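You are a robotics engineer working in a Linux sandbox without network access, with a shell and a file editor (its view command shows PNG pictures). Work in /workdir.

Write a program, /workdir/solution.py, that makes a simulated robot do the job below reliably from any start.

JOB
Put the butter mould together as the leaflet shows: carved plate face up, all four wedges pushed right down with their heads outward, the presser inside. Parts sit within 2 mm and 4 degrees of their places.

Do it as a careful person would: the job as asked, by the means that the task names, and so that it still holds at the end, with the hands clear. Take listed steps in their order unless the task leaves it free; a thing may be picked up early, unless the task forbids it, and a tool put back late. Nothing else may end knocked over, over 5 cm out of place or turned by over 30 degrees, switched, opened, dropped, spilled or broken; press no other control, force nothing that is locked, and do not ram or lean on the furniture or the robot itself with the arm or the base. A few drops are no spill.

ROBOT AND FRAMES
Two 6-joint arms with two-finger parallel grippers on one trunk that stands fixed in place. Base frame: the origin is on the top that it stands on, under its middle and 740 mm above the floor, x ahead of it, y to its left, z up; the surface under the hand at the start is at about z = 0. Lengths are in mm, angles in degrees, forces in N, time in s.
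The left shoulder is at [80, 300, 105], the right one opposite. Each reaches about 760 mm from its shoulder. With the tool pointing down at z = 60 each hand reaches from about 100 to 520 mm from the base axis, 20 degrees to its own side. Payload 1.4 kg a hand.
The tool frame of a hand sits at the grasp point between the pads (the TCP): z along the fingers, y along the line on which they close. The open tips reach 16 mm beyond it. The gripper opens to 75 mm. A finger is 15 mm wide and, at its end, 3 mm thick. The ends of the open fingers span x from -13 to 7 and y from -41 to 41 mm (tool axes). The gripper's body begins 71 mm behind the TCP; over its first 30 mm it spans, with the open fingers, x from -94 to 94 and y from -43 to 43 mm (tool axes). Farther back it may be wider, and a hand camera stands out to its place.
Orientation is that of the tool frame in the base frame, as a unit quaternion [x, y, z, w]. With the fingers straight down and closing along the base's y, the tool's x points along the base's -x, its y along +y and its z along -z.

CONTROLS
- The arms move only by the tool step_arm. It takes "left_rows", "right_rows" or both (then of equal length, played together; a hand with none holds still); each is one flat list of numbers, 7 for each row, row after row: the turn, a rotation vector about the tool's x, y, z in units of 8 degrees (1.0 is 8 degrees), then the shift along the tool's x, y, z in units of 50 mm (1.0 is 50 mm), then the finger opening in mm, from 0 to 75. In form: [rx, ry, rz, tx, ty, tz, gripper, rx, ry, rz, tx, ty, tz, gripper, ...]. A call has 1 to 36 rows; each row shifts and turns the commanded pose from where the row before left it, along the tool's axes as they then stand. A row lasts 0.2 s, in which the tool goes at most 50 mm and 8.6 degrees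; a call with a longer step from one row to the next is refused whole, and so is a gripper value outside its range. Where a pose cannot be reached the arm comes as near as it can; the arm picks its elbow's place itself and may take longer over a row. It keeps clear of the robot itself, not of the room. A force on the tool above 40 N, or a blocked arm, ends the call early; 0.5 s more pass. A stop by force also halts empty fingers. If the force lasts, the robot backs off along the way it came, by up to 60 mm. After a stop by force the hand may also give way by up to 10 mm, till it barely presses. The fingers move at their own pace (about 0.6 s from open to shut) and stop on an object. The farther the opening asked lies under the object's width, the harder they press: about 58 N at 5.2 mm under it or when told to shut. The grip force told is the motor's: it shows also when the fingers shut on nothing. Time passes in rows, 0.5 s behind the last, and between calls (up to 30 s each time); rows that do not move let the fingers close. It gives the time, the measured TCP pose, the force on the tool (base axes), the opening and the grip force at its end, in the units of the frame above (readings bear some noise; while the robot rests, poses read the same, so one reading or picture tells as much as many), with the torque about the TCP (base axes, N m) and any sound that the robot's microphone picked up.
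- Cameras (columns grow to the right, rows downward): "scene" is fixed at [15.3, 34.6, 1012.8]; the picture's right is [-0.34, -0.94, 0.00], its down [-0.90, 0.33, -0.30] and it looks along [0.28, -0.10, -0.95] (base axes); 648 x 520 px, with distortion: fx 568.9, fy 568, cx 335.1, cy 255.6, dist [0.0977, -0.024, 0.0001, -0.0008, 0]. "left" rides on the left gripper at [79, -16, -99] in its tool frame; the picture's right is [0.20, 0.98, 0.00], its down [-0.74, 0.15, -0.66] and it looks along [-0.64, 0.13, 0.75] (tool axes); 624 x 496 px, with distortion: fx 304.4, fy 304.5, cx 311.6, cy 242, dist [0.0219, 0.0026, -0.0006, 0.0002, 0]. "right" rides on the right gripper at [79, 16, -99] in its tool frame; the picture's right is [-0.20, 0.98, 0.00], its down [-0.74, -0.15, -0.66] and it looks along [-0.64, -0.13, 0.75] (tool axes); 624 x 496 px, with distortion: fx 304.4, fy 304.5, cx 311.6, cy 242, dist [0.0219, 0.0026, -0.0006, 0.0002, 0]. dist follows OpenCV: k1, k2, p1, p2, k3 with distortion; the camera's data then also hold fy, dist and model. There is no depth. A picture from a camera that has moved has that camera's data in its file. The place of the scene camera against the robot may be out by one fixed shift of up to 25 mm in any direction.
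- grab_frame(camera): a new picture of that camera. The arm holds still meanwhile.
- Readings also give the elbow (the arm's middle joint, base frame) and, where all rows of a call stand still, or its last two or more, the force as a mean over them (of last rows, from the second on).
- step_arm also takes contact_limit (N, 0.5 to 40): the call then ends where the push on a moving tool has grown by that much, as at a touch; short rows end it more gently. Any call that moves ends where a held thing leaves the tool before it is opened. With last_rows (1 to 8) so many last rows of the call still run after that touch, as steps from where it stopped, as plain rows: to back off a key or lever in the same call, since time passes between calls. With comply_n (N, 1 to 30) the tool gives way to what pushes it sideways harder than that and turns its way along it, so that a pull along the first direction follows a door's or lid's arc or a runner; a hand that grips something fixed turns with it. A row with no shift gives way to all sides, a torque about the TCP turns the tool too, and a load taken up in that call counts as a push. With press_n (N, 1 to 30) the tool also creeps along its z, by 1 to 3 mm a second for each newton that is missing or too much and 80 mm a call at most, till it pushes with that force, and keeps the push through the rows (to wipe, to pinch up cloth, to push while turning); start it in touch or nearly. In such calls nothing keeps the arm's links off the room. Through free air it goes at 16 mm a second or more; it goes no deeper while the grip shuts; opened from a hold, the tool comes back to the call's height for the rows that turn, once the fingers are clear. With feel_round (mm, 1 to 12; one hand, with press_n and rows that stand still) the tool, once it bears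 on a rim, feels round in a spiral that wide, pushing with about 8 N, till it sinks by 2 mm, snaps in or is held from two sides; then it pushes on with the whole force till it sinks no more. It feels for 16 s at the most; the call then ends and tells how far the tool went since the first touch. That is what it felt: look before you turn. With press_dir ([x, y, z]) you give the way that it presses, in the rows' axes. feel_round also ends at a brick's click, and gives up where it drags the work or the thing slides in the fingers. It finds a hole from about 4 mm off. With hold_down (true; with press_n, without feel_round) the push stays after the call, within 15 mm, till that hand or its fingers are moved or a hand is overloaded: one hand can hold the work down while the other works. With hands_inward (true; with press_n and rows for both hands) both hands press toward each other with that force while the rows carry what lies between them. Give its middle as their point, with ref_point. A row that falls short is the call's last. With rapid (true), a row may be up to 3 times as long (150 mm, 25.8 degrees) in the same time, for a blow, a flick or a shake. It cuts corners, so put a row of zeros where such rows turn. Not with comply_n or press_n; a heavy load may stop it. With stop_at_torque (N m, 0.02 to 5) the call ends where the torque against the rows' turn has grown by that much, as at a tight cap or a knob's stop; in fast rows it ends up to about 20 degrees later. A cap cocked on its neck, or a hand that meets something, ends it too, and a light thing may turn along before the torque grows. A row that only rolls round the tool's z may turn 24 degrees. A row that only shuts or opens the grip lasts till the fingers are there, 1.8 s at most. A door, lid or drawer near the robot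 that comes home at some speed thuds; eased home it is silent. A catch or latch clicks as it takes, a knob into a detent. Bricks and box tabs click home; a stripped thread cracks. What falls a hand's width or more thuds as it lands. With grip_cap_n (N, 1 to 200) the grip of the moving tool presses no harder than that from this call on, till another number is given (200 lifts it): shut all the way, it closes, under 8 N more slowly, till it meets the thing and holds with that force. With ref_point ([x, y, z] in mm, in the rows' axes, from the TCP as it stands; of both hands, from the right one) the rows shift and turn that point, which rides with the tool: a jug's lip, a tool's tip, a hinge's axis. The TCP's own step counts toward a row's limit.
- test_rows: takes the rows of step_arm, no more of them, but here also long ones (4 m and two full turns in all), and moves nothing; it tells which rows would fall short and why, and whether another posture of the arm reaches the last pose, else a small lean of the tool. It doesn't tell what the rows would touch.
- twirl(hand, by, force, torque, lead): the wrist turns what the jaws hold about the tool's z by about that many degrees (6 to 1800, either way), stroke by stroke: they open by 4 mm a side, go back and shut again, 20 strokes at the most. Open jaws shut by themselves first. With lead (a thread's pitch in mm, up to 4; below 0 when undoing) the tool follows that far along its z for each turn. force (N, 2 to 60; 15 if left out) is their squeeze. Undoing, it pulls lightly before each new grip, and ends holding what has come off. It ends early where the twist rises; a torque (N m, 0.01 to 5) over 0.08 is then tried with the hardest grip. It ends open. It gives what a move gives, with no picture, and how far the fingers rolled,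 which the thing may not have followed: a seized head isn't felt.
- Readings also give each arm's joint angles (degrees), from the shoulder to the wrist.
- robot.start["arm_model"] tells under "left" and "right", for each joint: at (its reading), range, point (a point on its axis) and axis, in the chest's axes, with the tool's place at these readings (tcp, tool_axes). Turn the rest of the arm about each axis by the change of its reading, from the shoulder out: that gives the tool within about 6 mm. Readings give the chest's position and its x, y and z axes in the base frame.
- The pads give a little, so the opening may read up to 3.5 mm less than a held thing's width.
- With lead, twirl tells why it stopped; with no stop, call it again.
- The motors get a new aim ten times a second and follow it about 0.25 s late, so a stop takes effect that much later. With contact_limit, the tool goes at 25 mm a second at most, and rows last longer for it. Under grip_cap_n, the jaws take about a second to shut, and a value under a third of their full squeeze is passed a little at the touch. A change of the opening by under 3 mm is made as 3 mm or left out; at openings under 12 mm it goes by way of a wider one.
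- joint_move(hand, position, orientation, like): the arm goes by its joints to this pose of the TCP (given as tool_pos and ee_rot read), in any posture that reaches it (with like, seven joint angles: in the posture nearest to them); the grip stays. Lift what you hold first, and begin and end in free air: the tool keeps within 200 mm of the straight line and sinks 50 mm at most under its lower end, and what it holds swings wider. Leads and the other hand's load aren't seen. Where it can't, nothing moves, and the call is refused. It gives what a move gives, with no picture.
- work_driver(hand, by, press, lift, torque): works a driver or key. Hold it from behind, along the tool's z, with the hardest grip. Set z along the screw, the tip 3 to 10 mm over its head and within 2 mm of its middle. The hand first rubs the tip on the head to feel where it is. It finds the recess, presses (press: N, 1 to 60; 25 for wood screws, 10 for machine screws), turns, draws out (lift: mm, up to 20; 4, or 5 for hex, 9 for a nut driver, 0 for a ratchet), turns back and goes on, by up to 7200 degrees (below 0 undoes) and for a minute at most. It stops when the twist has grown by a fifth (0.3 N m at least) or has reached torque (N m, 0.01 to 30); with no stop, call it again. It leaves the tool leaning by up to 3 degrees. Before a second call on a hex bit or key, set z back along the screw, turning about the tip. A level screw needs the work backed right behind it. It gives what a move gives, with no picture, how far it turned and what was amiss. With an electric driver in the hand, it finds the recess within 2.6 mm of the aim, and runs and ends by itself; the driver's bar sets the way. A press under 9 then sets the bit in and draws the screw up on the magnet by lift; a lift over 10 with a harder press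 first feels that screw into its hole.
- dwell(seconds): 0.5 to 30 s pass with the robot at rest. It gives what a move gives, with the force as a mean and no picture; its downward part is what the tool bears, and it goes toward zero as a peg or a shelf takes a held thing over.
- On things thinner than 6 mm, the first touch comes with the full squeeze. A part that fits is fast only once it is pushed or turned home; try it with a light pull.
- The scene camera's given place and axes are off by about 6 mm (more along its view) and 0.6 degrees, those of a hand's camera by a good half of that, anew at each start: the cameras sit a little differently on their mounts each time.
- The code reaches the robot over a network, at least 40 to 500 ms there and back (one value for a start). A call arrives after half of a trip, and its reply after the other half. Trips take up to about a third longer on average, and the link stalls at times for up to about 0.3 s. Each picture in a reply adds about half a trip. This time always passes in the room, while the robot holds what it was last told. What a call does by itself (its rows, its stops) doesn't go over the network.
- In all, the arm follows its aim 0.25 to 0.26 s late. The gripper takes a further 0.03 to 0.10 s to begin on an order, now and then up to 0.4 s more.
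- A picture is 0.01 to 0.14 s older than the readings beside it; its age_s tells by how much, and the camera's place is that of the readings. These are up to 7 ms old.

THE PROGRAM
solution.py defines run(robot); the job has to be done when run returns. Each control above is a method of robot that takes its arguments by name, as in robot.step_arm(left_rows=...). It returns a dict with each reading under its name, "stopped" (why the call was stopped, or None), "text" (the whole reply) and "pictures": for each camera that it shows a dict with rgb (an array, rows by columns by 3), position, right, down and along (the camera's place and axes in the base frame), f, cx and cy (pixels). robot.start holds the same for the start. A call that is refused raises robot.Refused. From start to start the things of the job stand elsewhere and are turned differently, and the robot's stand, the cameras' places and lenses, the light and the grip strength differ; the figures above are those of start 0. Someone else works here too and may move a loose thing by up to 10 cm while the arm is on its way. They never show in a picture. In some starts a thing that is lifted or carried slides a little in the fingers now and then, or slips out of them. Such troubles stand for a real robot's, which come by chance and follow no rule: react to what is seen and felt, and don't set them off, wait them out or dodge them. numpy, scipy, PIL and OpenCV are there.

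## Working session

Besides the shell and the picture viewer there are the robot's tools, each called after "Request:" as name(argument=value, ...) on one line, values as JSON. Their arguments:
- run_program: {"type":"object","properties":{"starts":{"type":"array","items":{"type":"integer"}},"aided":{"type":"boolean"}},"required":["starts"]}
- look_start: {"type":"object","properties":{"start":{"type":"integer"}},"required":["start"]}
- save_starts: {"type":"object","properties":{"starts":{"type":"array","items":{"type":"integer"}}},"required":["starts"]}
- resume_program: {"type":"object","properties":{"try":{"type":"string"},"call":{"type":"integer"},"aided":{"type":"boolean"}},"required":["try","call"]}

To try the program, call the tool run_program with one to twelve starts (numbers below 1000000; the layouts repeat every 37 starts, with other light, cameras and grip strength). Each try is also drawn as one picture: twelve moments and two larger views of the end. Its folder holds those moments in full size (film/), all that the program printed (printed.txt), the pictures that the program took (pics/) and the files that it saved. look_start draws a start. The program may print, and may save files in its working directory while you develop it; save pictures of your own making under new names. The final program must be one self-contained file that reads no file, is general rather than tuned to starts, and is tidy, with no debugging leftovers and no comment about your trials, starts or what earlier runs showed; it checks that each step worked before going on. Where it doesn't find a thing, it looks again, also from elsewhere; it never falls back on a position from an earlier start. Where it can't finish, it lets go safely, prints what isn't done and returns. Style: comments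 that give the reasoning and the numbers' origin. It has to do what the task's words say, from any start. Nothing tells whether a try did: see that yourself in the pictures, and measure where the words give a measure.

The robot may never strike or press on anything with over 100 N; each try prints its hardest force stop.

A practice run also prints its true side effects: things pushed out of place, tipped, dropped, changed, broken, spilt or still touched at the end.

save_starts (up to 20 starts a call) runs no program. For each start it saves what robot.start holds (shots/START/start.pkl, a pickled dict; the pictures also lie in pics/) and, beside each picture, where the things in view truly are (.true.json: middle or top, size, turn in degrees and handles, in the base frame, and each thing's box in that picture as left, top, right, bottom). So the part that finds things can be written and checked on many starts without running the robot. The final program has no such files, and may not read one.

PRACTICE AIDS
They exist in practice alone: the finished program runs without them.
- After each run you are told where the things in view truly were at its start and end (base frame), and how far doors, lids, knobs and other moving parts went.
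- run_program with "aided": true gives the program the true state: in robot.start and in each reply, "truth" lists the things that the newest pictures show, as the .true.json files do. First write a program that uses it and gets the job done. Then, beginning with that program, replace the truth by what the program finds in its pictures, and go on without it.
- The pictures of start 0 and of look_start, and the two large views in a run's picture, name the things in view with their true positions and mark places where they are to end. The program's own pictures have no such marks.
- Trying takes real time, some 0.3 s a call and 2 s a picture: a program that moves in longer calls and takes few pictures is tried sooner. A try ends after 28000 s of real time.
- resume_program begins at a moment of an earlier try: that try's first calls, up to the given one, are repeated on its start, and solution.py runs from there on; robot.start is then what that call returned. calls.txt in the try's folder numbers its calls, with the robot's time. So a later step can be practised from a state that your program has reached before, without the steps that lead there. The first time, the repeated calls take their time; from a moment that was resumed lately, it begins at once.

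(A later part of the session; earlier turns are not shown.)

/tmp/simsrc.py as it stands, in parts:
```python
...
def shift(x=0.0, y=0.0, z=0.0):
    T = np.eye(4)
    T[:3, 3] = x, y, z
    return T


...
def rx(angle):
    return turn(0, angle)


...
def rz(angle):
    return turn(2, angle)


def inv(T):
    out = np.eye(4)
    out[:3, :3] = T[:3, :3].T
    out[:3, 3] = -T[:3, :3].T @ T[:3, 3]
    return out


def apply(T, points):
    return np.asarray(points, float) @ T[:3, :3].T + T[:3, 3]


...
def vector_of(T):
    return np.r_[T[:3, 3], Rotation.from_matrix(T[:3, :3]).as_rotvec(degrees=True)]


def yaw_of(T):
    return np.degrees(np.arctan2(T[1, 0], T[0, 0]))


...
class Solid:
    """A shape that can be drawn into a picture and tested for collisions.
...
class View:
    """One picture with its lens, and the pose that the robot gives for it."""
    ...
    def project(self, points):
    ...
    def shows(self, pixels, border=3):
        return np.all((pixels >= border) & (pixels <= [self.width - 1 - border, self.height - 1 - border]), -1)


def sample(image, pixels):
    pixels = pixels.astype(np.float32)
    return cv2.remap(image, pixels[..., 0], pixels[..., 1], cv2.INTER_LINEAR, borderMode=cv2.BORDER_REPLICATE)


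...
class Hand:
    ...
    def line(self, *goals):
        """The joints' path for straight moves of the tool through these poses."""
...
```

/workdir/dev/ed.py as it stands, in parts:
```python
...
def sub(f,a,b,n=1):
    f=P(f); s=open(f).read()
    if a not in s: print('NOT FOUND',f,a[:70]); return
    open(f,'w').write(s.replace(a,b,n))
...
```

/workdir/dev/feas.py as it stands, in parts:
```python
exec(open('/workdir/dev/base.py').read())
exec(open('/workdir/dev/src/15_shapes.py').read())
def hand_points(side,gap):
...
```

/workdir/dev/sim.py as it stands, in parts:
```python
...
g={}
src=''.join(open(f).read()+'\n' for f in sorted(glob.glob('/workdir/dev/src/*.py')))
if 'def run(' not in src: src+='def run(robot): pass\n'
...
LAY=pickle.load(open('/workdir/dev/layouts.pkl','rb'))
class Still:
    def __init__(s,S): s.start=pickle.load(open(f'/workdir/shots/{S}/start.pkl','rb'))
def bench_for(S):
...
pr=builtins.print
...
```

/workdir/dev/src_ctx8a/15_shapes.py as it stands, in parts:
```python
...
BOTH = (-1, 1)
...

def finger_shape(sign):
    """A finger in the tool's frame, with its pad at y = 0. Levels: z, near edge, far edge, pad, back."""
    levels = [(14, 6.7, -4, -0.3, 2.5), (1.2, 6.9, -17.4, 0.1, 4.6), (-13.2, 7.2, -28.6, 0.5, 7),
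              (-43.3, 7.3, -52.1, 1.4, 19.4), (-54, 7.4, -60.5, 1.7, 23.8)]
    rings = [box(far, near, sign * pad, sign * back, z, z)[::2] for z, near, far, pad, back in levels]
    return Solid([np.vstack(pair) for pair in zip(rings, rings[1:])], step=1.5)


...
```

```bash
cd /workdir; ls shots | sort -n | tr '\n' ' '; sed -n 1,75p dev/src/30_vision.py; cat dev/debug.py
```

```text
0 1 2 3 4 5 6 7 8 9 10 11 12 13 14 15 16 17 18 19 20 21 22 23 24 25 26 27 28 29 30 31 32 33 34 35 36 37 38 39 
# ---------------------------------------------------------------------------
# Seeing: the edges of known shapes are fitted to the edges in a picture
# ---------------------------------------------------------------------------


class View:
    """One picture with its lens, and the pose that the robot gives for it."""

    def __init__(self, picture):
        self.rgb = np.asarray(picture["rgb"]).astype(np.float32)
        self.height, self.width = self.rgb.shape[:2]
        self.focal = np.array([picture["f"], picture.get("fy", picture["f"])], float)
        self.centre = np.array([picture["cx"], picture["cy"]], float)
        self.dist = np.array(picture.get("dist", np.zeros(5)), float)
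        self.given = shift(*picture["position"])
        axes = np.array([picture["right"], picture["down"], picture["along"]], float).T
        self.given[:3, :3] = Rotation.from_matrix(axes).as_matrix()
        # Red against blue tells wood (about 0.35) from the grey top and the
        # black fingers (about 0), in sun and in shade alike.
        soft = cv2.GaussianBlur(self.rgb, (0, 0), 0.8)
        self.warmth = (soft[..., 0] - soft[..., 2]) / (soft[..., 0] + soft[..., 2] + 12)
        self.layers = np.dstack([self.rgb, self.warmth])

    def project(self, points):
        x, y = (points[..., :2] / np.maximum(points[..., 2:], 1.0)).T
        r2 = np.minimum(x * x + y * y, 4.0)
        k1, k2, p1, p2, k3 = self.dist
        radial = 1 + r2 * (k1 + r2 * (k2 + r2 * k3))
        u = x * radial + 2 * p1 * x * y + p2 * (r2 + 2 * x * x)
        v = y * radial + 2 * p2 * x * y + p1 * (r2 + 2 * y * y)
        return np.array([u, v]).T * self.focal + self.centre

    def rays(self, pixels):
        plain = ((np.asarray(pixels, float) - self.centre) / self.focal).reshape(-1, 1, 2)
        return np.c_[cv2.undistortPoints(plain, np.eye(3), self.dist)[:, 0], np.ones(len(plain))]

    def on_top(self, rays):
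        """Which rays end on the open top, short of the leaflet and the wooden walls."""
        rays, eye = rays @ self.given[:3, :3].T, self.given[:3, 3]
        x, y, _ = (eye + rays * eye[2] / np.maximum(-rays[:, 2:], 1e-6)).T
        return (x > -40) & (x < 640) & (np.abs(y) < 700)

    def shows(self, pixels, border=3):
        return np.all((pixels >= border) & (pixels <= [self.width - 1 - border, self.height - 1 - border]), -1)


def sample(image, pixels):
    pixels = pixels.astype(np.float32)
    return cv2.remap(image, pixels[..., 0], pixels[..., 1], cv2.INTER_LINEAR, borderMode=cv2.BORDER_REPLICATE)


class Item:
    """A solid as it takes part in a fit: wooden or not, fitted or only hiding others."""

    def __init__(self, solid, fitted=True, wooden=True, grow=0.0):
        self.solid, self.fitted, self.wooden, self.grow = solid, fitted, wooden, grow


GRIPPER_ITEMS = [Item(solid, False, False, 1.2) for solid in GRIPPER]


class Edges:
    """The points of the items' edges that a camera sees, for poses in the camera's frame."""

    def __init__(self, view, items, poses, spacing):
        owner, index, points, tangents, outward = [], [], [], [], []
        for k, (item, T) in enumerate(zip(items, poses)):
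            if not item.fitted:
                continue
            solid = item.solid
            sight = unit(inv(T)[:3, 3] - solid.points)
            a, b = (solid.face_a * sight).sum(1), (solid.face_b * sight).sum(1)
            rim = (a * b < 0) & (solid.bend > 0)
            # Gentle bends show as an outline only, and so does all of a black finger.

# ===== development only =====
import pickle, sys, time, traceback
import warnings; warnings.simplefilter('ignore')
np.set_printoptions(suppress=True, precision=2, linewidth=170)
DBG = dict(n=0, fits=[], log=[], t0=time.time())
def overlay_all(view, fits, z=1.5, gamma=.75):
    im = (255*(np.clip(view.rgb[:,:,::-1],0,255)/255.)**gamma).astype(np.uint8)
    im = cv2.resize(im,None,fx=z,fy=z,interpolation=cv2.INTER_CUBIC)
    for fit in fits:
        e = Edges(view, fit.items, fit._poses, 3)
        if not len(e.pixels): continue
        o,w = edge_peaks(*e.strength(view,3),3); m = (w*np.exp(-.5*(o/.7)**2)).max(1)
        for (u,v),mm,b in zip((e.pixels+.5)*z-.5,m,e.bare):
            cv2.circle(im,(int(u*8),int(v*8)),5,((0,255,0) if b else (255,255,0)) if mm>.15 else (0,0,255),-1,cv2.LINE_AA,3)
    return np.ascontiguousarray(im[::-1,::-1])
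_polish = Fit.polish
def polish(self,*a,**k):
    _polish(self,*a,**k); self._poses = self.poses[0]; DBG['fits'].append(self); return self
Fit.polish = polish
_accept = ThingFit.accept
def accept(self):
    self._ok = True; _accept(self)
ThingFit.accept = accept
_picture = Hand.picture
def picture(self):
    DBG['view'] = _picture(self); return DBG['view']
Hand.picture = picture
def describe(f): return ('' if hasattr(f,'_ok') else 'REJ ')+' '.join('%s %d/%.2f'%(t.kind[:3],c,s/c) for t,i,c,s in zip(f.things,f.items,f.count,f.found) if i.fitted and c)
def record(self, hand, tag, t0):
    n = DBG['n']; DBG['n'] += 1
    print('  %s %d %s call %d (%.1fs) %s'%(tag,n,hand.side[0],DBG.get('calls',0),time.process_time()-t0,' | '.join(describe(f) for f in DBG['fits'][-9:])))
    fits = [f for f in DBG['fits'] if hasattr(f,'_ok')]
    done = {t for f in fits for t,i in zip(f.things,f.items) if i.fitted}
    for f in DBG['fits'][::-1]:
        ts = {t for t,i in zip(f.things,f.items) if i.fitted}
        if not ts & done and (tag=='look' or not fits): fits.append(f); done |= ts
    cv2.imwrite('look%03d.jpg'%n, overlay_all(DBG['view'], fits), [1,80])
    V = self.belief.values
    DBG['log'].append(dict(n=n, side=hand.side, call=DBG.get('calls',0), pic=DBG.get('pic'), q=hand.q.copy(), gap=hand.gap, camera=hand.camera(), mount=V[hand.mount], offsets=V[hand.offsets],
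        things=[(t.kind, t.pose(), t.held) for t in self.things if t.known], truth=DBG.get('truth')))
    DBG['fits'] = []
_look = Bench.look
def look(self, hand, *a, **k):
    DBG['fits'] = []; t0 = time.process_time()
    seen = _look(self, hand, *a, **k); DBG['hand'] = hand
    record(self, hand, 'look', t0); return seen
Bench.look = look
_identify = Bench.identify
def identify(self, *a):
    t0 = time.process_time(); _identify(self, *a); record(self, DBG['hand'], 'IDENT', t0)
Bench.identify = identify
_likely = Bench.likely_places
def likely(self, *a):
    t0 = time.process_time(); p = _likely(self, *a)
    print('   places (%.1fs)'%(time.process_time()-t0), ' '.join('%s %.2f (%d,%d,%d)'%(t.kind[:3],s,*T[:2,3],yaw_of(T)) for s,t,T in p[:8])); return p
Bench.likely_places = likely
_carved = looks_carved
def looks_carved(view, pose):
    points = apply(pose, grid(-42, 42, -22, 22, 11, 11, 2)); size = int(16 * view.focal[0] / norm(pose[:3, 3])) | 1; light = view.rgb.sum(-1)
    darker = light / (cv2.morphologyEx(light, cv2.MORPH_CLOSE, np.ones((size, size))) + 1)
    print('   carved %.2f'%np.mean(sample(darker, view.project(points)[None]) < 0.82)); return _carved(view, pose)
_forget = Thing.forget
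def forget(thing): print('FORGET', now(), thing.kind, thing.pose()[:3,3]); _forget(thing)
Thing.forget = forget
class Spy:
    def __init__(s, robot): s.r = robot; s.start = robot.start; s.Refused = robot.Refused
    def __getattr__(s, name):
        f = getattr(s.r, name)
        def call(**k):
            r = f(**k); DBG['calls'] = DBG.get('calls',0)+1
            if name == 'grab_frame': DBG['pic'] = {a:b for a,b in r['pictures'][k['camera']].items() if a!='rgb'}
            else: DBG['reply'] = r
            if r.get('truth'): DBG['truth'] = r['truth']
            if r.get('stopped'): print('   STOPPED', DBG['calls'], r['stopped'])
            for key in r:
                if 'sound' in key or 'hear' in key: print('   SOUND', DBG['calls'], key, r[key])
            return r
        return call
def truth_pose(t):
    n=t['name'];c=t['centre'];T=shift(c[0],c[1],t['foot_top_z'][0])@rz(t['yaw'])
    k={'mould board':'board','carved plate':'plate','mould side':'side','arched mould end':'end','wedge':'wedge','butter presser':'presser','wedge block':'block','drying rack':'rack','butter mould leaflet':'leaflet'}[n]
    if k=='end': T=T@rz(90)
    if k=='wedge': T=T@shift(-10)
    return k,T
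def force(hand): return np.array(DBG['reply'][hand.side+'_wrist_force'])
def truth_survey(bench, truth):
    P = dict(truth_pose(t) for t in truth)
    for k in ('board','plate','presser','block','rack'): bench.put(bench.all(k)[0], None, P[k], flat(2,1))
def traced(name, before=None, after=None):
    f = globals()[name]
    def g(*a, **k):
        if before: before(*a, **k)
        r = f(*a, **k)
        if after: after(r, *a, **k)
        return r
    globals()[name] = g
def now(): return 'c%d t%.0f'%(DBG.get('calls',0), DBG.get('reply',{}).get('t',0))
def tell_plan(p, bench, *a):
    if isinstance(p, Handover): return print('HANDOVER', now(), p.part.kind, 'to', p.hand.side, 'width', p.grip.width, vector_of(p.grip.pose), 'at', vector_of(p.pose), 'cost %.1f'%p.cost)
    if not p.seat: return print('PICK', now(), p.part.kind, p.hand.side, 'width', p.grip.width, vector_of(p.grip.pose), 'lean %.0f'%np.degrees(np.arccos(-(p.part.pose()@p.grip.pose)[2,2])), 'from', p.part.pose()[:3,3], 'cost %.1f'%p.cost)
    print('PLAN', now(), p.part.kind, p.hand.side, 'lean %.0f'%np.degrees(np.arccos(-p.grip.pose[2,2])), 'tipped' if p.grip.reach is not p.grip else '', 'width', p.grip.width, 'from', p.part.pose()[:3,3], 'to', 'board' if p.seat.holder else 'table', p.pose[:3,3], 'cost %.1f'%p.cost)
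_lay = Bench.lay
def lay(self, part, T):
    _lay(self, part, T); print('LAID', now(), part.kind, part.parent and part.parent.kind, apply(part.pose(), part.solid.middle).round(), 'tilt %.0f'%np.degrees(np.arccos(np.clip(part.pose()[2,2],-1,1))))
Bench.lay = lay
_sort = Bench.sort_out
def sort_out(self, shots, point):
    t0 = time.process_time(); DBG['stereo'] = []; _sort(self, shots, point); DBG['fits'] = []
    print('  HUNT', now(), point, len(shots), '(%.0fs)'%(time.process_time()-t0), ' '.join(DBG['stereo'][:24]))
Bench.sort_out = sort_out
_stereo = StereoFit.__init__
def stereo(self, shots, solid, *a):
    _stereo(self, shots, solid, *a); DBG.setdefault('stereo',[]).append('%s %d/%.2f'%([k for k in SHAPES if SHAPES[k] is solid][0][:3], self.count[0], self.share))
StereoFit.__init__ = stereo
traced('next_plan', after=tell_plan)
traced('clearing', after=lambda r,b,p: print('CLEARING', r and r.part.kind))
traced('close_on', after=lambda r,b,h,p,g: print('  grasped gap %.1f'%h.gap, 'err', vector_of(p.values[p]@g.pose)))
traced('hand_over', after=lambda r,b,p: print('  handed', now(), 'err', vector_of(p.part.values[p.part]@p.grip.pose)))
traced('take', after=lambda r,b,p: print('  lifted', now(), 'err', vector_of(p.part.values[p.part]@p.grip.pose)))
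traced('bring', after=lambda r,b,p: print('  brought', now(), p.miss()-np.r_[p.seat.gate,0,0,0], 'inhand', vector_of(p.part.values[p.part]@p.grip.pose)))
traced('rub', before=lambda p,s,r: print('rub', p.part.kind, r, 'z %.1f'%p.miss()[2]), after=lambda _,p,s,r: print('  circled', p.miss(), force(p.hand)))
for _n in ('lower_in','slide_on','set_down'): traced(_n, after=lambda r,b,p: print('  down', now(), p.miss(), force(p.hand)))
traced('size_up', after=lambda r,b,h,t,tool: print('  sized up', now(), b.sight(h,b.way_up(h,tool)[-1],t)))
traced('recover', before=lambda b,p: print('SETBACK', now(), sys.exc_info()[1]))
_inspect = Job.inspect
def inspect(self):
    _inspect(self); p = self.bench.all('presser')[0]
    if p.seat: print('INSPECTED', now(), self.bench.values[p][:3,3])
Job.inspect = inspect
traced('push_home', before=lambda b,w,f: print('PLAN push', f, now()))
_follow = Hand.follow
DBG['moves'] = []
def follow(self, path, speed=FAST, shaking=False, settle=False):
    q0, d0 = self.q.copy(), self.droop.copy()
    _follow(self, path, speed, shaking, settle)
    DBG['moves'].append(dict(side=self.side, call=DBG['calls'], q0=q0, want=np.array(path[-1]), droop=d0, aim=self.aim.copy(), q=self.q.copy(), settle=settle, shaking=shaking, speed=speed, load=self.load and self.load.kind, who=sys._getframe(1).f_code.co_name+' '+sys._getframe(2).f_code.co_name, force=force(self)))
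Hand.follow = follow
_miss = Plan.miss
def miss(self):
    m = _miss(self); who = sys._getframe(1).f_code.co_name
    if (who != 'done' or sys._getframe(2).f_code.co_name == 'release') and who in ('done','push_home','slide_on','lower_in','push','steer') and LINES[-1] != '    %s %s'%(who, m): print('    %s %s'%(who, m))
    return m
Plan.miss = miss
_run = run
_print = print
LINES = []
def print(*a): LINES.append(' '.join(str(x) for x in a))
def run(robot):
    try: _run(Spy(robot))
    except Exception as e: print(' ', traceback.format_exc()); print('CRASH', repr(e))
    finally:
        print('END', now(), 'real %.0f'%(time.time()-DBG['t0']))
        pickle.dump(DBG['log'], open('log.pkl','wb')); pickle.dump(DBG['moves'], open('moves.pkl','wb')); open('debug.txt','w').write('\n'.join(LINES)+'\n')
        _print(' / '.join(l.strip()[:60] for l in LINES if l[:1] != ' ' and not l.startswith('PLAN'))[-140:])
```

```bash
cd /workdir; cat > /tmp/lf.py <<'EOF'
import sys; sys.path.insert(0,'/workdir/dev')
from sim import *
ims=[]
for S in [0,1,5,11,12,16,19,22,26,28,33,38]:
    st=pickle.load(open(f'shots/{S}/start.pkl','rb')); v=View(st['pictures']['scene']); im=np.ascontiguousarray(v.rgb[:,:,::-1].astype(np.uint8))
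    t=[t for t in LAY[S%37] if 'leaflet' in t['name']][0]; T=shift(*t['centre'][:2])@rz(t['yaw'])
    for pts,c in (([(-210,-96,0),(210,-96,0),(210,96,0),(-210,96,0)],(0,0,255)),([(-210,-96,0),(210,-96,0),(210,38,265),(-210,38,265)],(0,255,0))):
        P=v.project(apply(inv(v.given)@T,pts)); cv2.polylines(im,[np.int32(P)],True,c,1)
    cv2.putText(im,str(S),(5,510),0,1,(0,255,255),2); ims.append(im)
M=np.vstack([np.hstack(ims[i:i+4]) for i in range(0,12,4)]); cv2.imwrite('v/m.jpg',cv2.resize(M,None,fx=.7,fy=.7,interpolation=cv2.INTER_AREA))
EOF
python3 /tmp/lf.py
```

```text
(no output)
```

View /workdir/v/m.jpg

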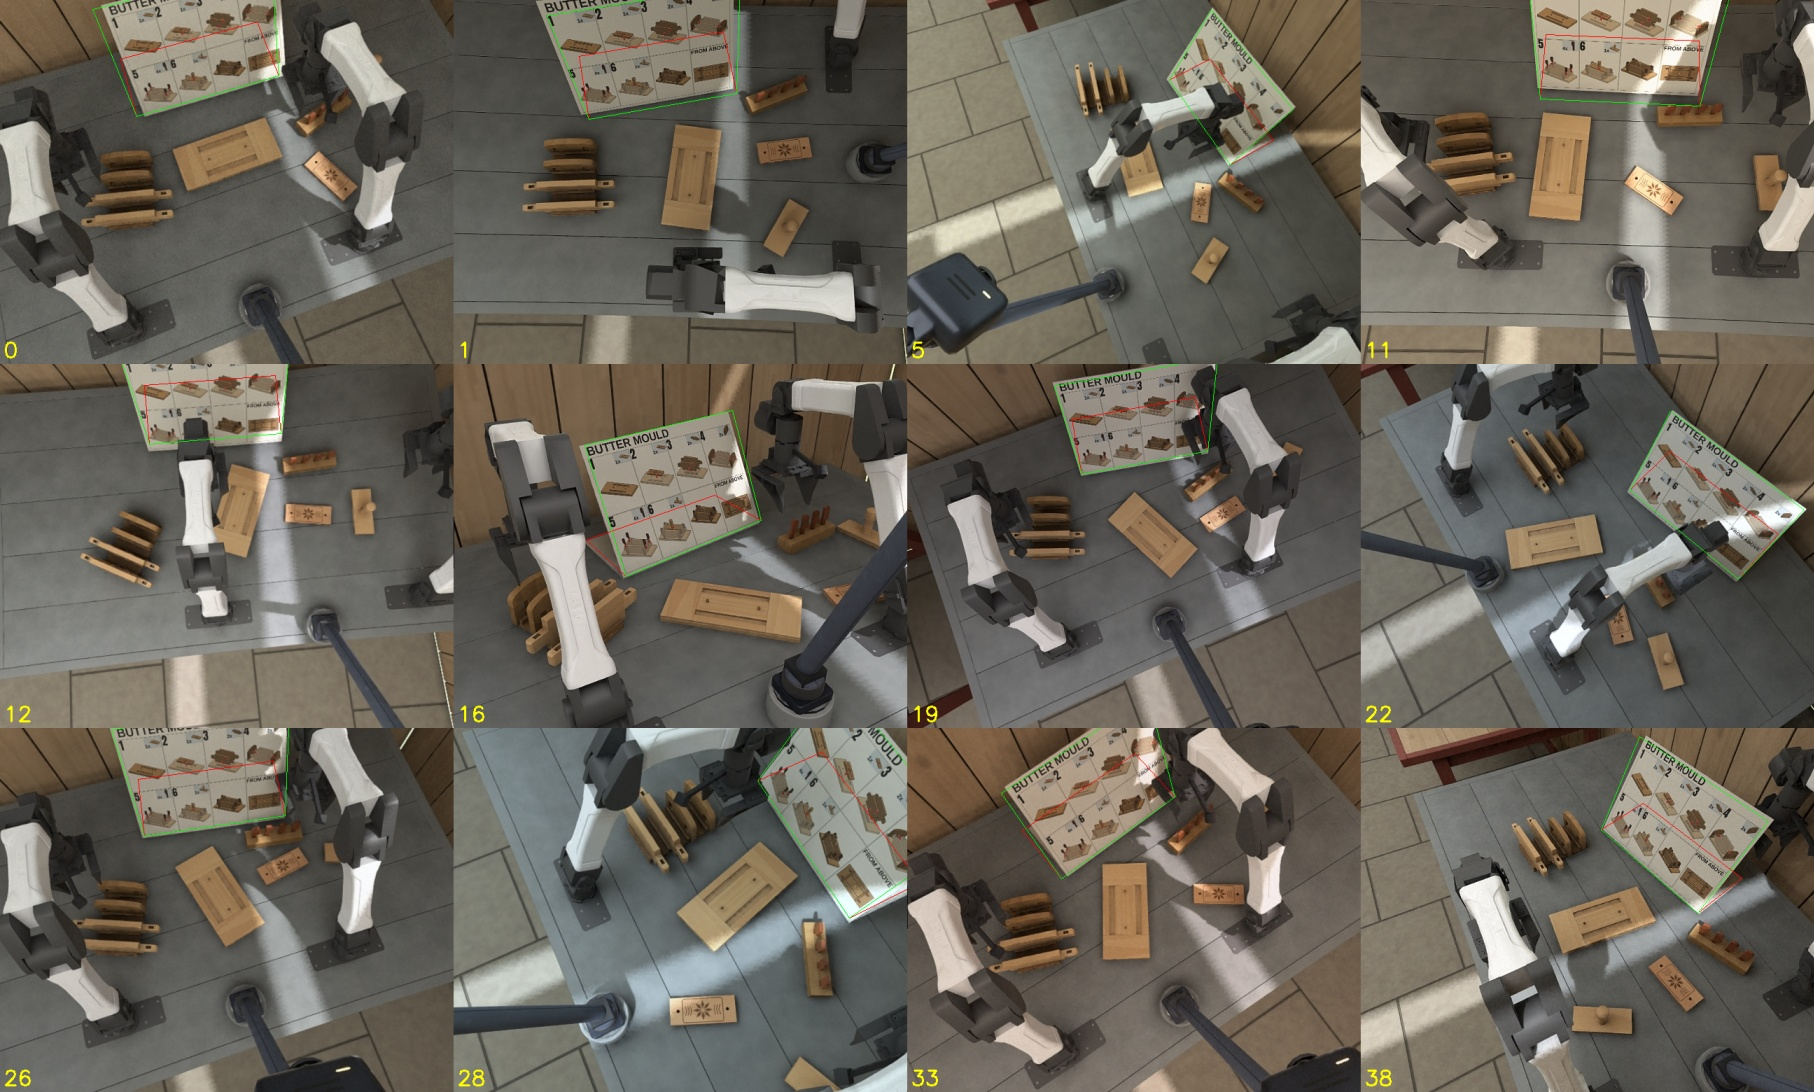

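```bash
cd /workdir; cat > /tmp/lf2.py <<'EOF'
import sys; sys.path.insert(0,'/workdir/dev')
from sim import *
ims=[]
for S in [16,22,38,19]:
    st=pickle.load(open(f'shots/{S}/start.pkl','rb')); v=View(st['pictures']['scene'])
    t=[t for t in LAY[S%37] if 'leaflet' in t['name']][0]; T=shift(*t['centre'][:2])@rz(t['yaw'])@shift(0,-96)@rx(-26.8)
    u,w=np.meshgrid(np.arange(-250,250,.625),np.arange(340,-40,-.625)); P=np.c_[u.ravel(),0*u.ravel(),w.ravel()]
    im=sample(v.rgb,v.project(apply(inv(v.given)@T,P)).reshape(*u.shape,2))[:,:,::-1].astype(np.uint8).copy()
    for a in range(-200,201,50): cv2.line(im,(int((a+250)*1.6),0),(int((a+250)*1.6),12),(0,255,255)); cv2.putText(im,str(a),(int((a+250)*1.6)-12,26),0,.4,(0,255,255))
    for a in range(0,301,50): cv2.line(im,(0,int((340-a)*1.6)),(12,int((340-a)*1.6)),(0,255,255)); cv2.putText(im,str(a),(14,int((340-a)*1.6)+4),0,.4,(0,255,255))
    ims.append(im)
cv2.imwrite('v/m.jpg',np.vstack([np.hstack(ims[:2]),np.hstack(ims[2:])]))
EOF
python3 /tmp/lf2.py
```

```text
(no output)
```

View /workdir/v/m.jpg

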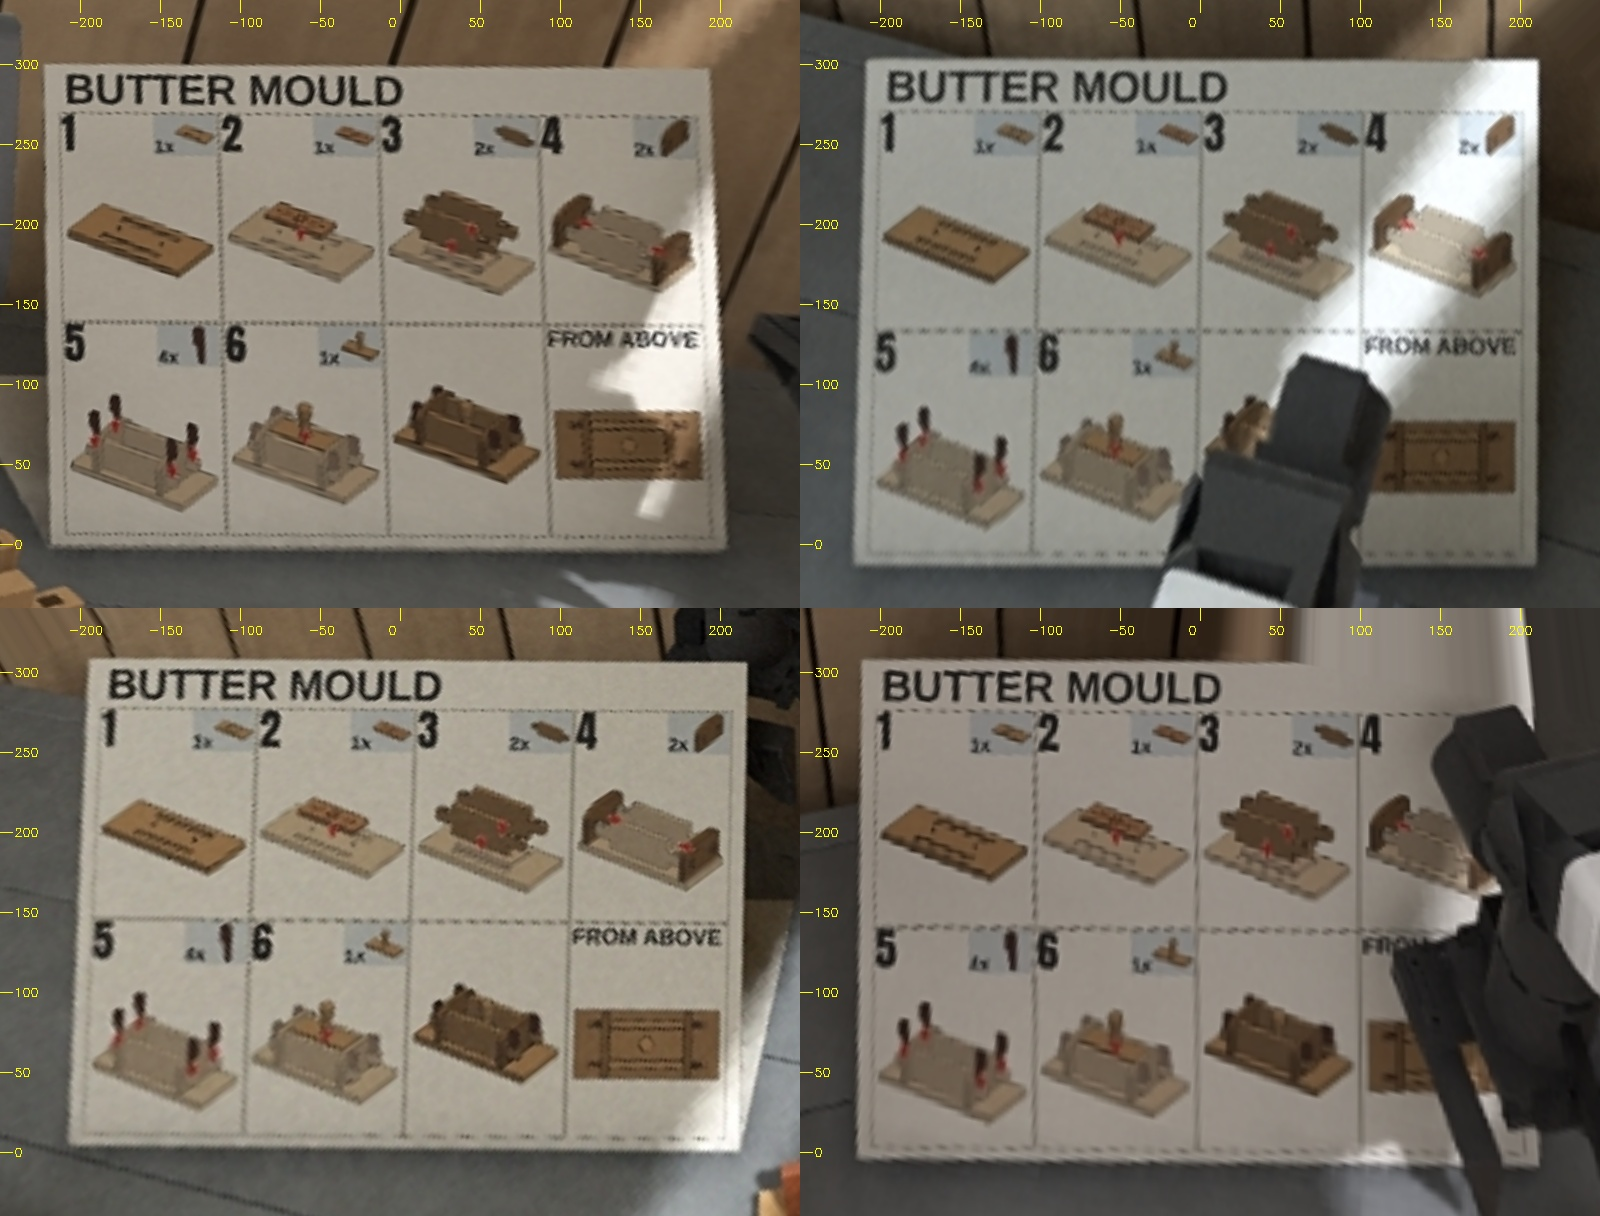

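Request:
save_starts(starts=[1000,1037,1074,1111,1148,1185,1222,1259,1001,1002,1008,1009,1012,1019,1004,1010,1015,1018,1025,1032])

```text
shots/1000: start.pkl, pics/000_scene.true.json, pics/000_right.true.json, pics/000_left.true.json
shots/1037: start.pkl, pics/000_scene.true.json, pics/000_right.true.json, pics/000_left.true.json
shots/1074: start.pkl, pics/000_scene.true.json, pics/000_right.true.json, pics/000_left.true.json
shots/1111: start.pkl, pics/000_scene.true.json, pics/000_right.true.json, pics/000_left.true.json
shots/1148: start.pkl, pics/000_scene.true.json, pics/000_right.true.json, pics/000_left.true.json
shots/1185: start.pkl, pics/000_scene.true.json, pics/000_right.true.json, pics/000_left.true.json
shots/1222: start.pkl, pics/000_scene.true.json, pics/000_right.true.json, pics/000_left.true.json
shots/1259: start.pkl, pics/000_scene.true.json, pics/000_right.true.json, pics/000_left.true.json
shots/1001: start.pkl, pics/000_scene.true.json, pics/000_right.true.json, pics/000_left.true.json
shots/1002: start.pkl, pics/000_scene.true.json, pics/000_right.true.json, pics/000_left.true.json
shots/1008: start.pkl, pics/000_scene.true.json, pics/000_right.true.json, pics/000_left.true.json
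shots/1009: start.pkl, pics/000_scene.true.json, pics/000_right.true.json, pics/000_left.true.json
shots/1012: start.pkl, pics/000_scene.true.json, pics/000_right.true.json, pics/000_left.true.json
shots/1019: start.pkl, pics/000_scene.true.json, pics/000_right.true.json, pics/000_left.true.json
shots/1004: start.pkl, pics/000_scene.true.json, pics/000_right.true.json, pics/000_left.true.json
shots/1010: start.pkl, pics/000_scene.true.json, pics/000_right.true.json, pics/000_left.true.json
shots/1015: start.pkl, pics/000_scene.true.json, pics/000_right.true.json, pics/000_left.true.json
shots/1018: start.pkl, pics/000_scene.true.json, pics/000_right.true.json, pics/000_left.true.json
shots/1025: start.pkl, pics/000_scene.true.json, pics/000_right.true.json, pics/000_left.true.json
shots/1032: start.pkl, pics/000_scene.true.json, pics/000_right.true.json, pics/000_left.true.json
```

```bash
cd /workdir; cat > /tmp/e.py <<'EOF'
import sys; sys.path.insert(0,'/workdir/dev')
from ed import *
open('/workdir/dev/src/35_woodmap.py','a').write('''

def find_leaflet(view):
    """The leaflet's pose, if the scene camera shows it: bright paper beside its eight pictures and inside its rim."""
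    pairs = [((x + 30 * across, z + 40 * up), (x + 15 * across, z))
             for x, z, across, up in itertools.product((-150, -50, 50, 150), (60, 190), BOTH, BOTH)]
    pairs += [((x, 12), (x, -15)) for x in range(-175, 176, 50)]
    pairs += [((195 * s, z), (225 * s, z)) for s in BOTH for z in (15, 110, 150, 230)]
    points = apply(rx(-LEAFLET_LEAN), np.insert(pairs, 1, 0, -1))
    places = np.array(list(itertools.product(range(150, 800, 15), range(-600, 600, 15), [0])))
    # Wood and the top are both much darker in blue than paper; a third darker counts in full.
    blue, found = np.log(cv2.GaussianBlur(view.rgb[..., 2], (0, 0), 2.0) + 10), []
    for yaw in range(-200, 21, 5):
        pixels = view.project(apply(inv(view.given), places[:, None] + apply(rz(yaw), points.reshape(-1, 3))))
        steps = np.clip((sample(blue, pixels[:, ::2]) - sample(blue, pixels[:, 1::2])) / 0.4, -1, 1)
        scores = (steps * view.shows(pixels[:, ::2]) * view.shows(pixels[:, 1::2])).mean(1)
        found.append((scores.max(), shift(*places[scores.argmax()]) @ rz(yaw)))
    score, pose = max(found, key=lambda entry: entry[0])
    return score, pose
''')
sub('15_shapes.py','''

def finger_shape''','''# An A3 sheet that leans back on its prop; the origin is the middle of its lower edge.
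LEAFLET_LEAN = 26.8
LEAFLET = Solid([np.array([(210 * s, y, z) for s in BOTH for y, z in ((0, 0), (134, 265), (193, 0))], float)],
                edges=False)


def finger_shape''')
EOF
python3 /tmp/e.py; cat > /tmp/lf3.py <<'EOF'
import sys; sys.path.insert(0,'/workdir/dev')
from sim import *
for S in sorted(int(s) for s in os.listdir('shots')):
    st=pickle.load(open(f'shots/{S}/start.pkl','rb')); v=View(st['pictures']['scene'])
    t=[t for t in LAY[S%37] if 'leaflet' in t['name']]; t0=time.time(); s,T=find_leaflet(v); e=''
    if t:
        t=t[0]; U=shift(*t['centre'][:2])@rz(t['yaw'])@shift(0,-96); e=vector_of(inv(U)@T)[[0,1,5]].round()
    pr(S,S%37,'%.2f'%s,T[:2,3],round(yaw_of(T)),e,'%.1fs'%(time.time()-t0))
EOF
python3 /tmp/lf3.py
```

```text
0 0 0.94 [ 570. -120.] -90 [27. -3.  2.] 1.6s
1 1 0.90 [ 570. -180.] -165 [-11.  25.   2.] 1.4s
2 2 0.98 [555. 120.] -75  1.4s
3 3 0.97 [510. 240.] -85  1.8s
4 4 0.78 [540. -75.] -90 [-13.  -7.   1.] 2.0s
5 5 0.52 [645. 525.] -80 [-91. 142.   3.] 1.7s
6 6 0.99 [570. -15.] -90 [ 19. -12.   2.] 1.4s
7 7 0.99 [555. 120.] -95 [-18.  21.   2.] 1.4s
8 8 0.99 [600. -30.] -85 [14. 27.  3.] 1.4s
9 9 0.91 [510. 240.] -100  1.5s
10 10 0.88 [570. 225.] -100  1.5s
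11 11 0.92 [525.  30.] -90 [-3. 37.  1.] 1.8s
12 12 0.84 [570. 255.] -90 [  4. -12.   1.] 1.6s
13 13 0.94 [510. 240.] -100  1.4s
14 14 0.90 [570.  15.] -90 [12.  3. -2.] 1.4s
15 15 0.76 [540. -90.] -85 [ 21. -19.  -3.] 1.4s
16 16 1.00 [480. -75.] -80 [-16.  -6.   1.] 1.5s
17 17 0.98 [540.  90.] -85 [-22.   3.   1.] 1.5s
18 18 0.84 [600.  45.] -90 [-19.  23.  -1.] 1.4s
19 19 0.80 [ 495. -135.] -100 [4. 3. 2.] 1.4s
20 20 1.00 [570. 240.] -85  1.5s
21 21 0.93 [585. -15.] -85 [-17.   5.  -1.] 1.4s
22 22 0.83 [ 540. -180.] -75 [-9. -6.  0.] 1.4s
23 23 0.99 [585. -45.] -90 [-9. -8. -2.] 1.4s
24 24 0.77 [ 555. -105.] -95 [-11.  23.  -1.] 1.5s
25 25 0.92 [555.  90.] -90 [-29.  -4.   0.] 1.4s
26 26 0.99 [510. -60.] -100 [-12.  -0.  -1.] 1.4s
27 27 0.91 [615. -15.] -85 [-2. 35.  1.] 1.4s
28 28 0.85 [570. 150.] -90 [15. -1.  0.] 1.3s
29 29 0.98 [585.  30.] -90 [-22.  24.   4.] 1.4s
30 30 0.95 [615. -15.] -90 [17. 22.  2.] 1.5s
31 31 0.84 [555. -90.] -85 [ 7. -2. -1.] 1.9s
32 32 0.97 [525. -75.] -85 [-12. -13.  -3.] 1.9s
33 33 0.82 [ 495. -165.] -80 [22.  7.  4.] 1.9s
34 34 0.58 [495. -90.] -90 [124.   9.   2.] 1.8s
35 35 0.91 [525. -15.] -85 [-21. -18.   0.] 1.9s
36 36 0.78 [525.  45.] -90 [-2. 13. -1.] 1.6s
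37 0 0.90 [615. -90.] -90 [-4. 41.  2.] 1.4s
38 1 0.98 [ 540. -165.] -165 [15.  3.  2.] 1.7s
39 2 0.97 [570. 120.] -75  1.8s
1000 1 0.96 [ 570. -165.] -165 [-15.  10.   2.] 1.4s
1001 2 0.97 [540. 105.] -75  1.4s
1002 3 0.90 [510. 255.] -85  1.5s
1004 5 0.54 [525. 405.] -80 [13.  9.  3.] 1.4s
1008 9 0.87 [510. 270.] -100  1.4s
1009 10 0.93 [585. 210.] -100  1.5s
1010 11 0.96 [480.  30.] -90 [-2. -8.  1.] 1.4s
1012 13 0.97 [540. 210.] -100  1.5s
1015 16 0.90 [ 510. -105.] -80 [18. 19.  1.] 1.5s
1018 19 0.77 [ 510. -105.] -100 [-28.  11.   2.] 1.4s
1019 20 0.95 [585. 255.] -85  1.5s
1025 26 0.99 [510. -90.] -100 [18.  5. -1.] 1.5s
1032 33 0.74 [ 495. -135.] -80 [-8. 10.  4.] 1.4s
1037 1 0.97 [ 555. -165.] -165 [-0.  7.  2.] 1.4s
1074 1 0.91 [ 540. -165.] -165 [15.  3.  2.] 1.5s
1111 1 0.86 [ 555. -180.] -165 [ 3. 21.  2.] 1.4s
1148 1 0.89 [ 570. -180.] -165 [-11.  25.   2.] 1.5s
1185 1 0.96 [ 570. -150.] -170 [-18.  -5.  -3.] 1.4s
1222 1 0.89 [ 570. -165.] -165 [-15.  10.   2.] 1.6s
1259 1 0.95 [ 555. -180.] -165 [ 3. 21.  2.] 1.5s
```

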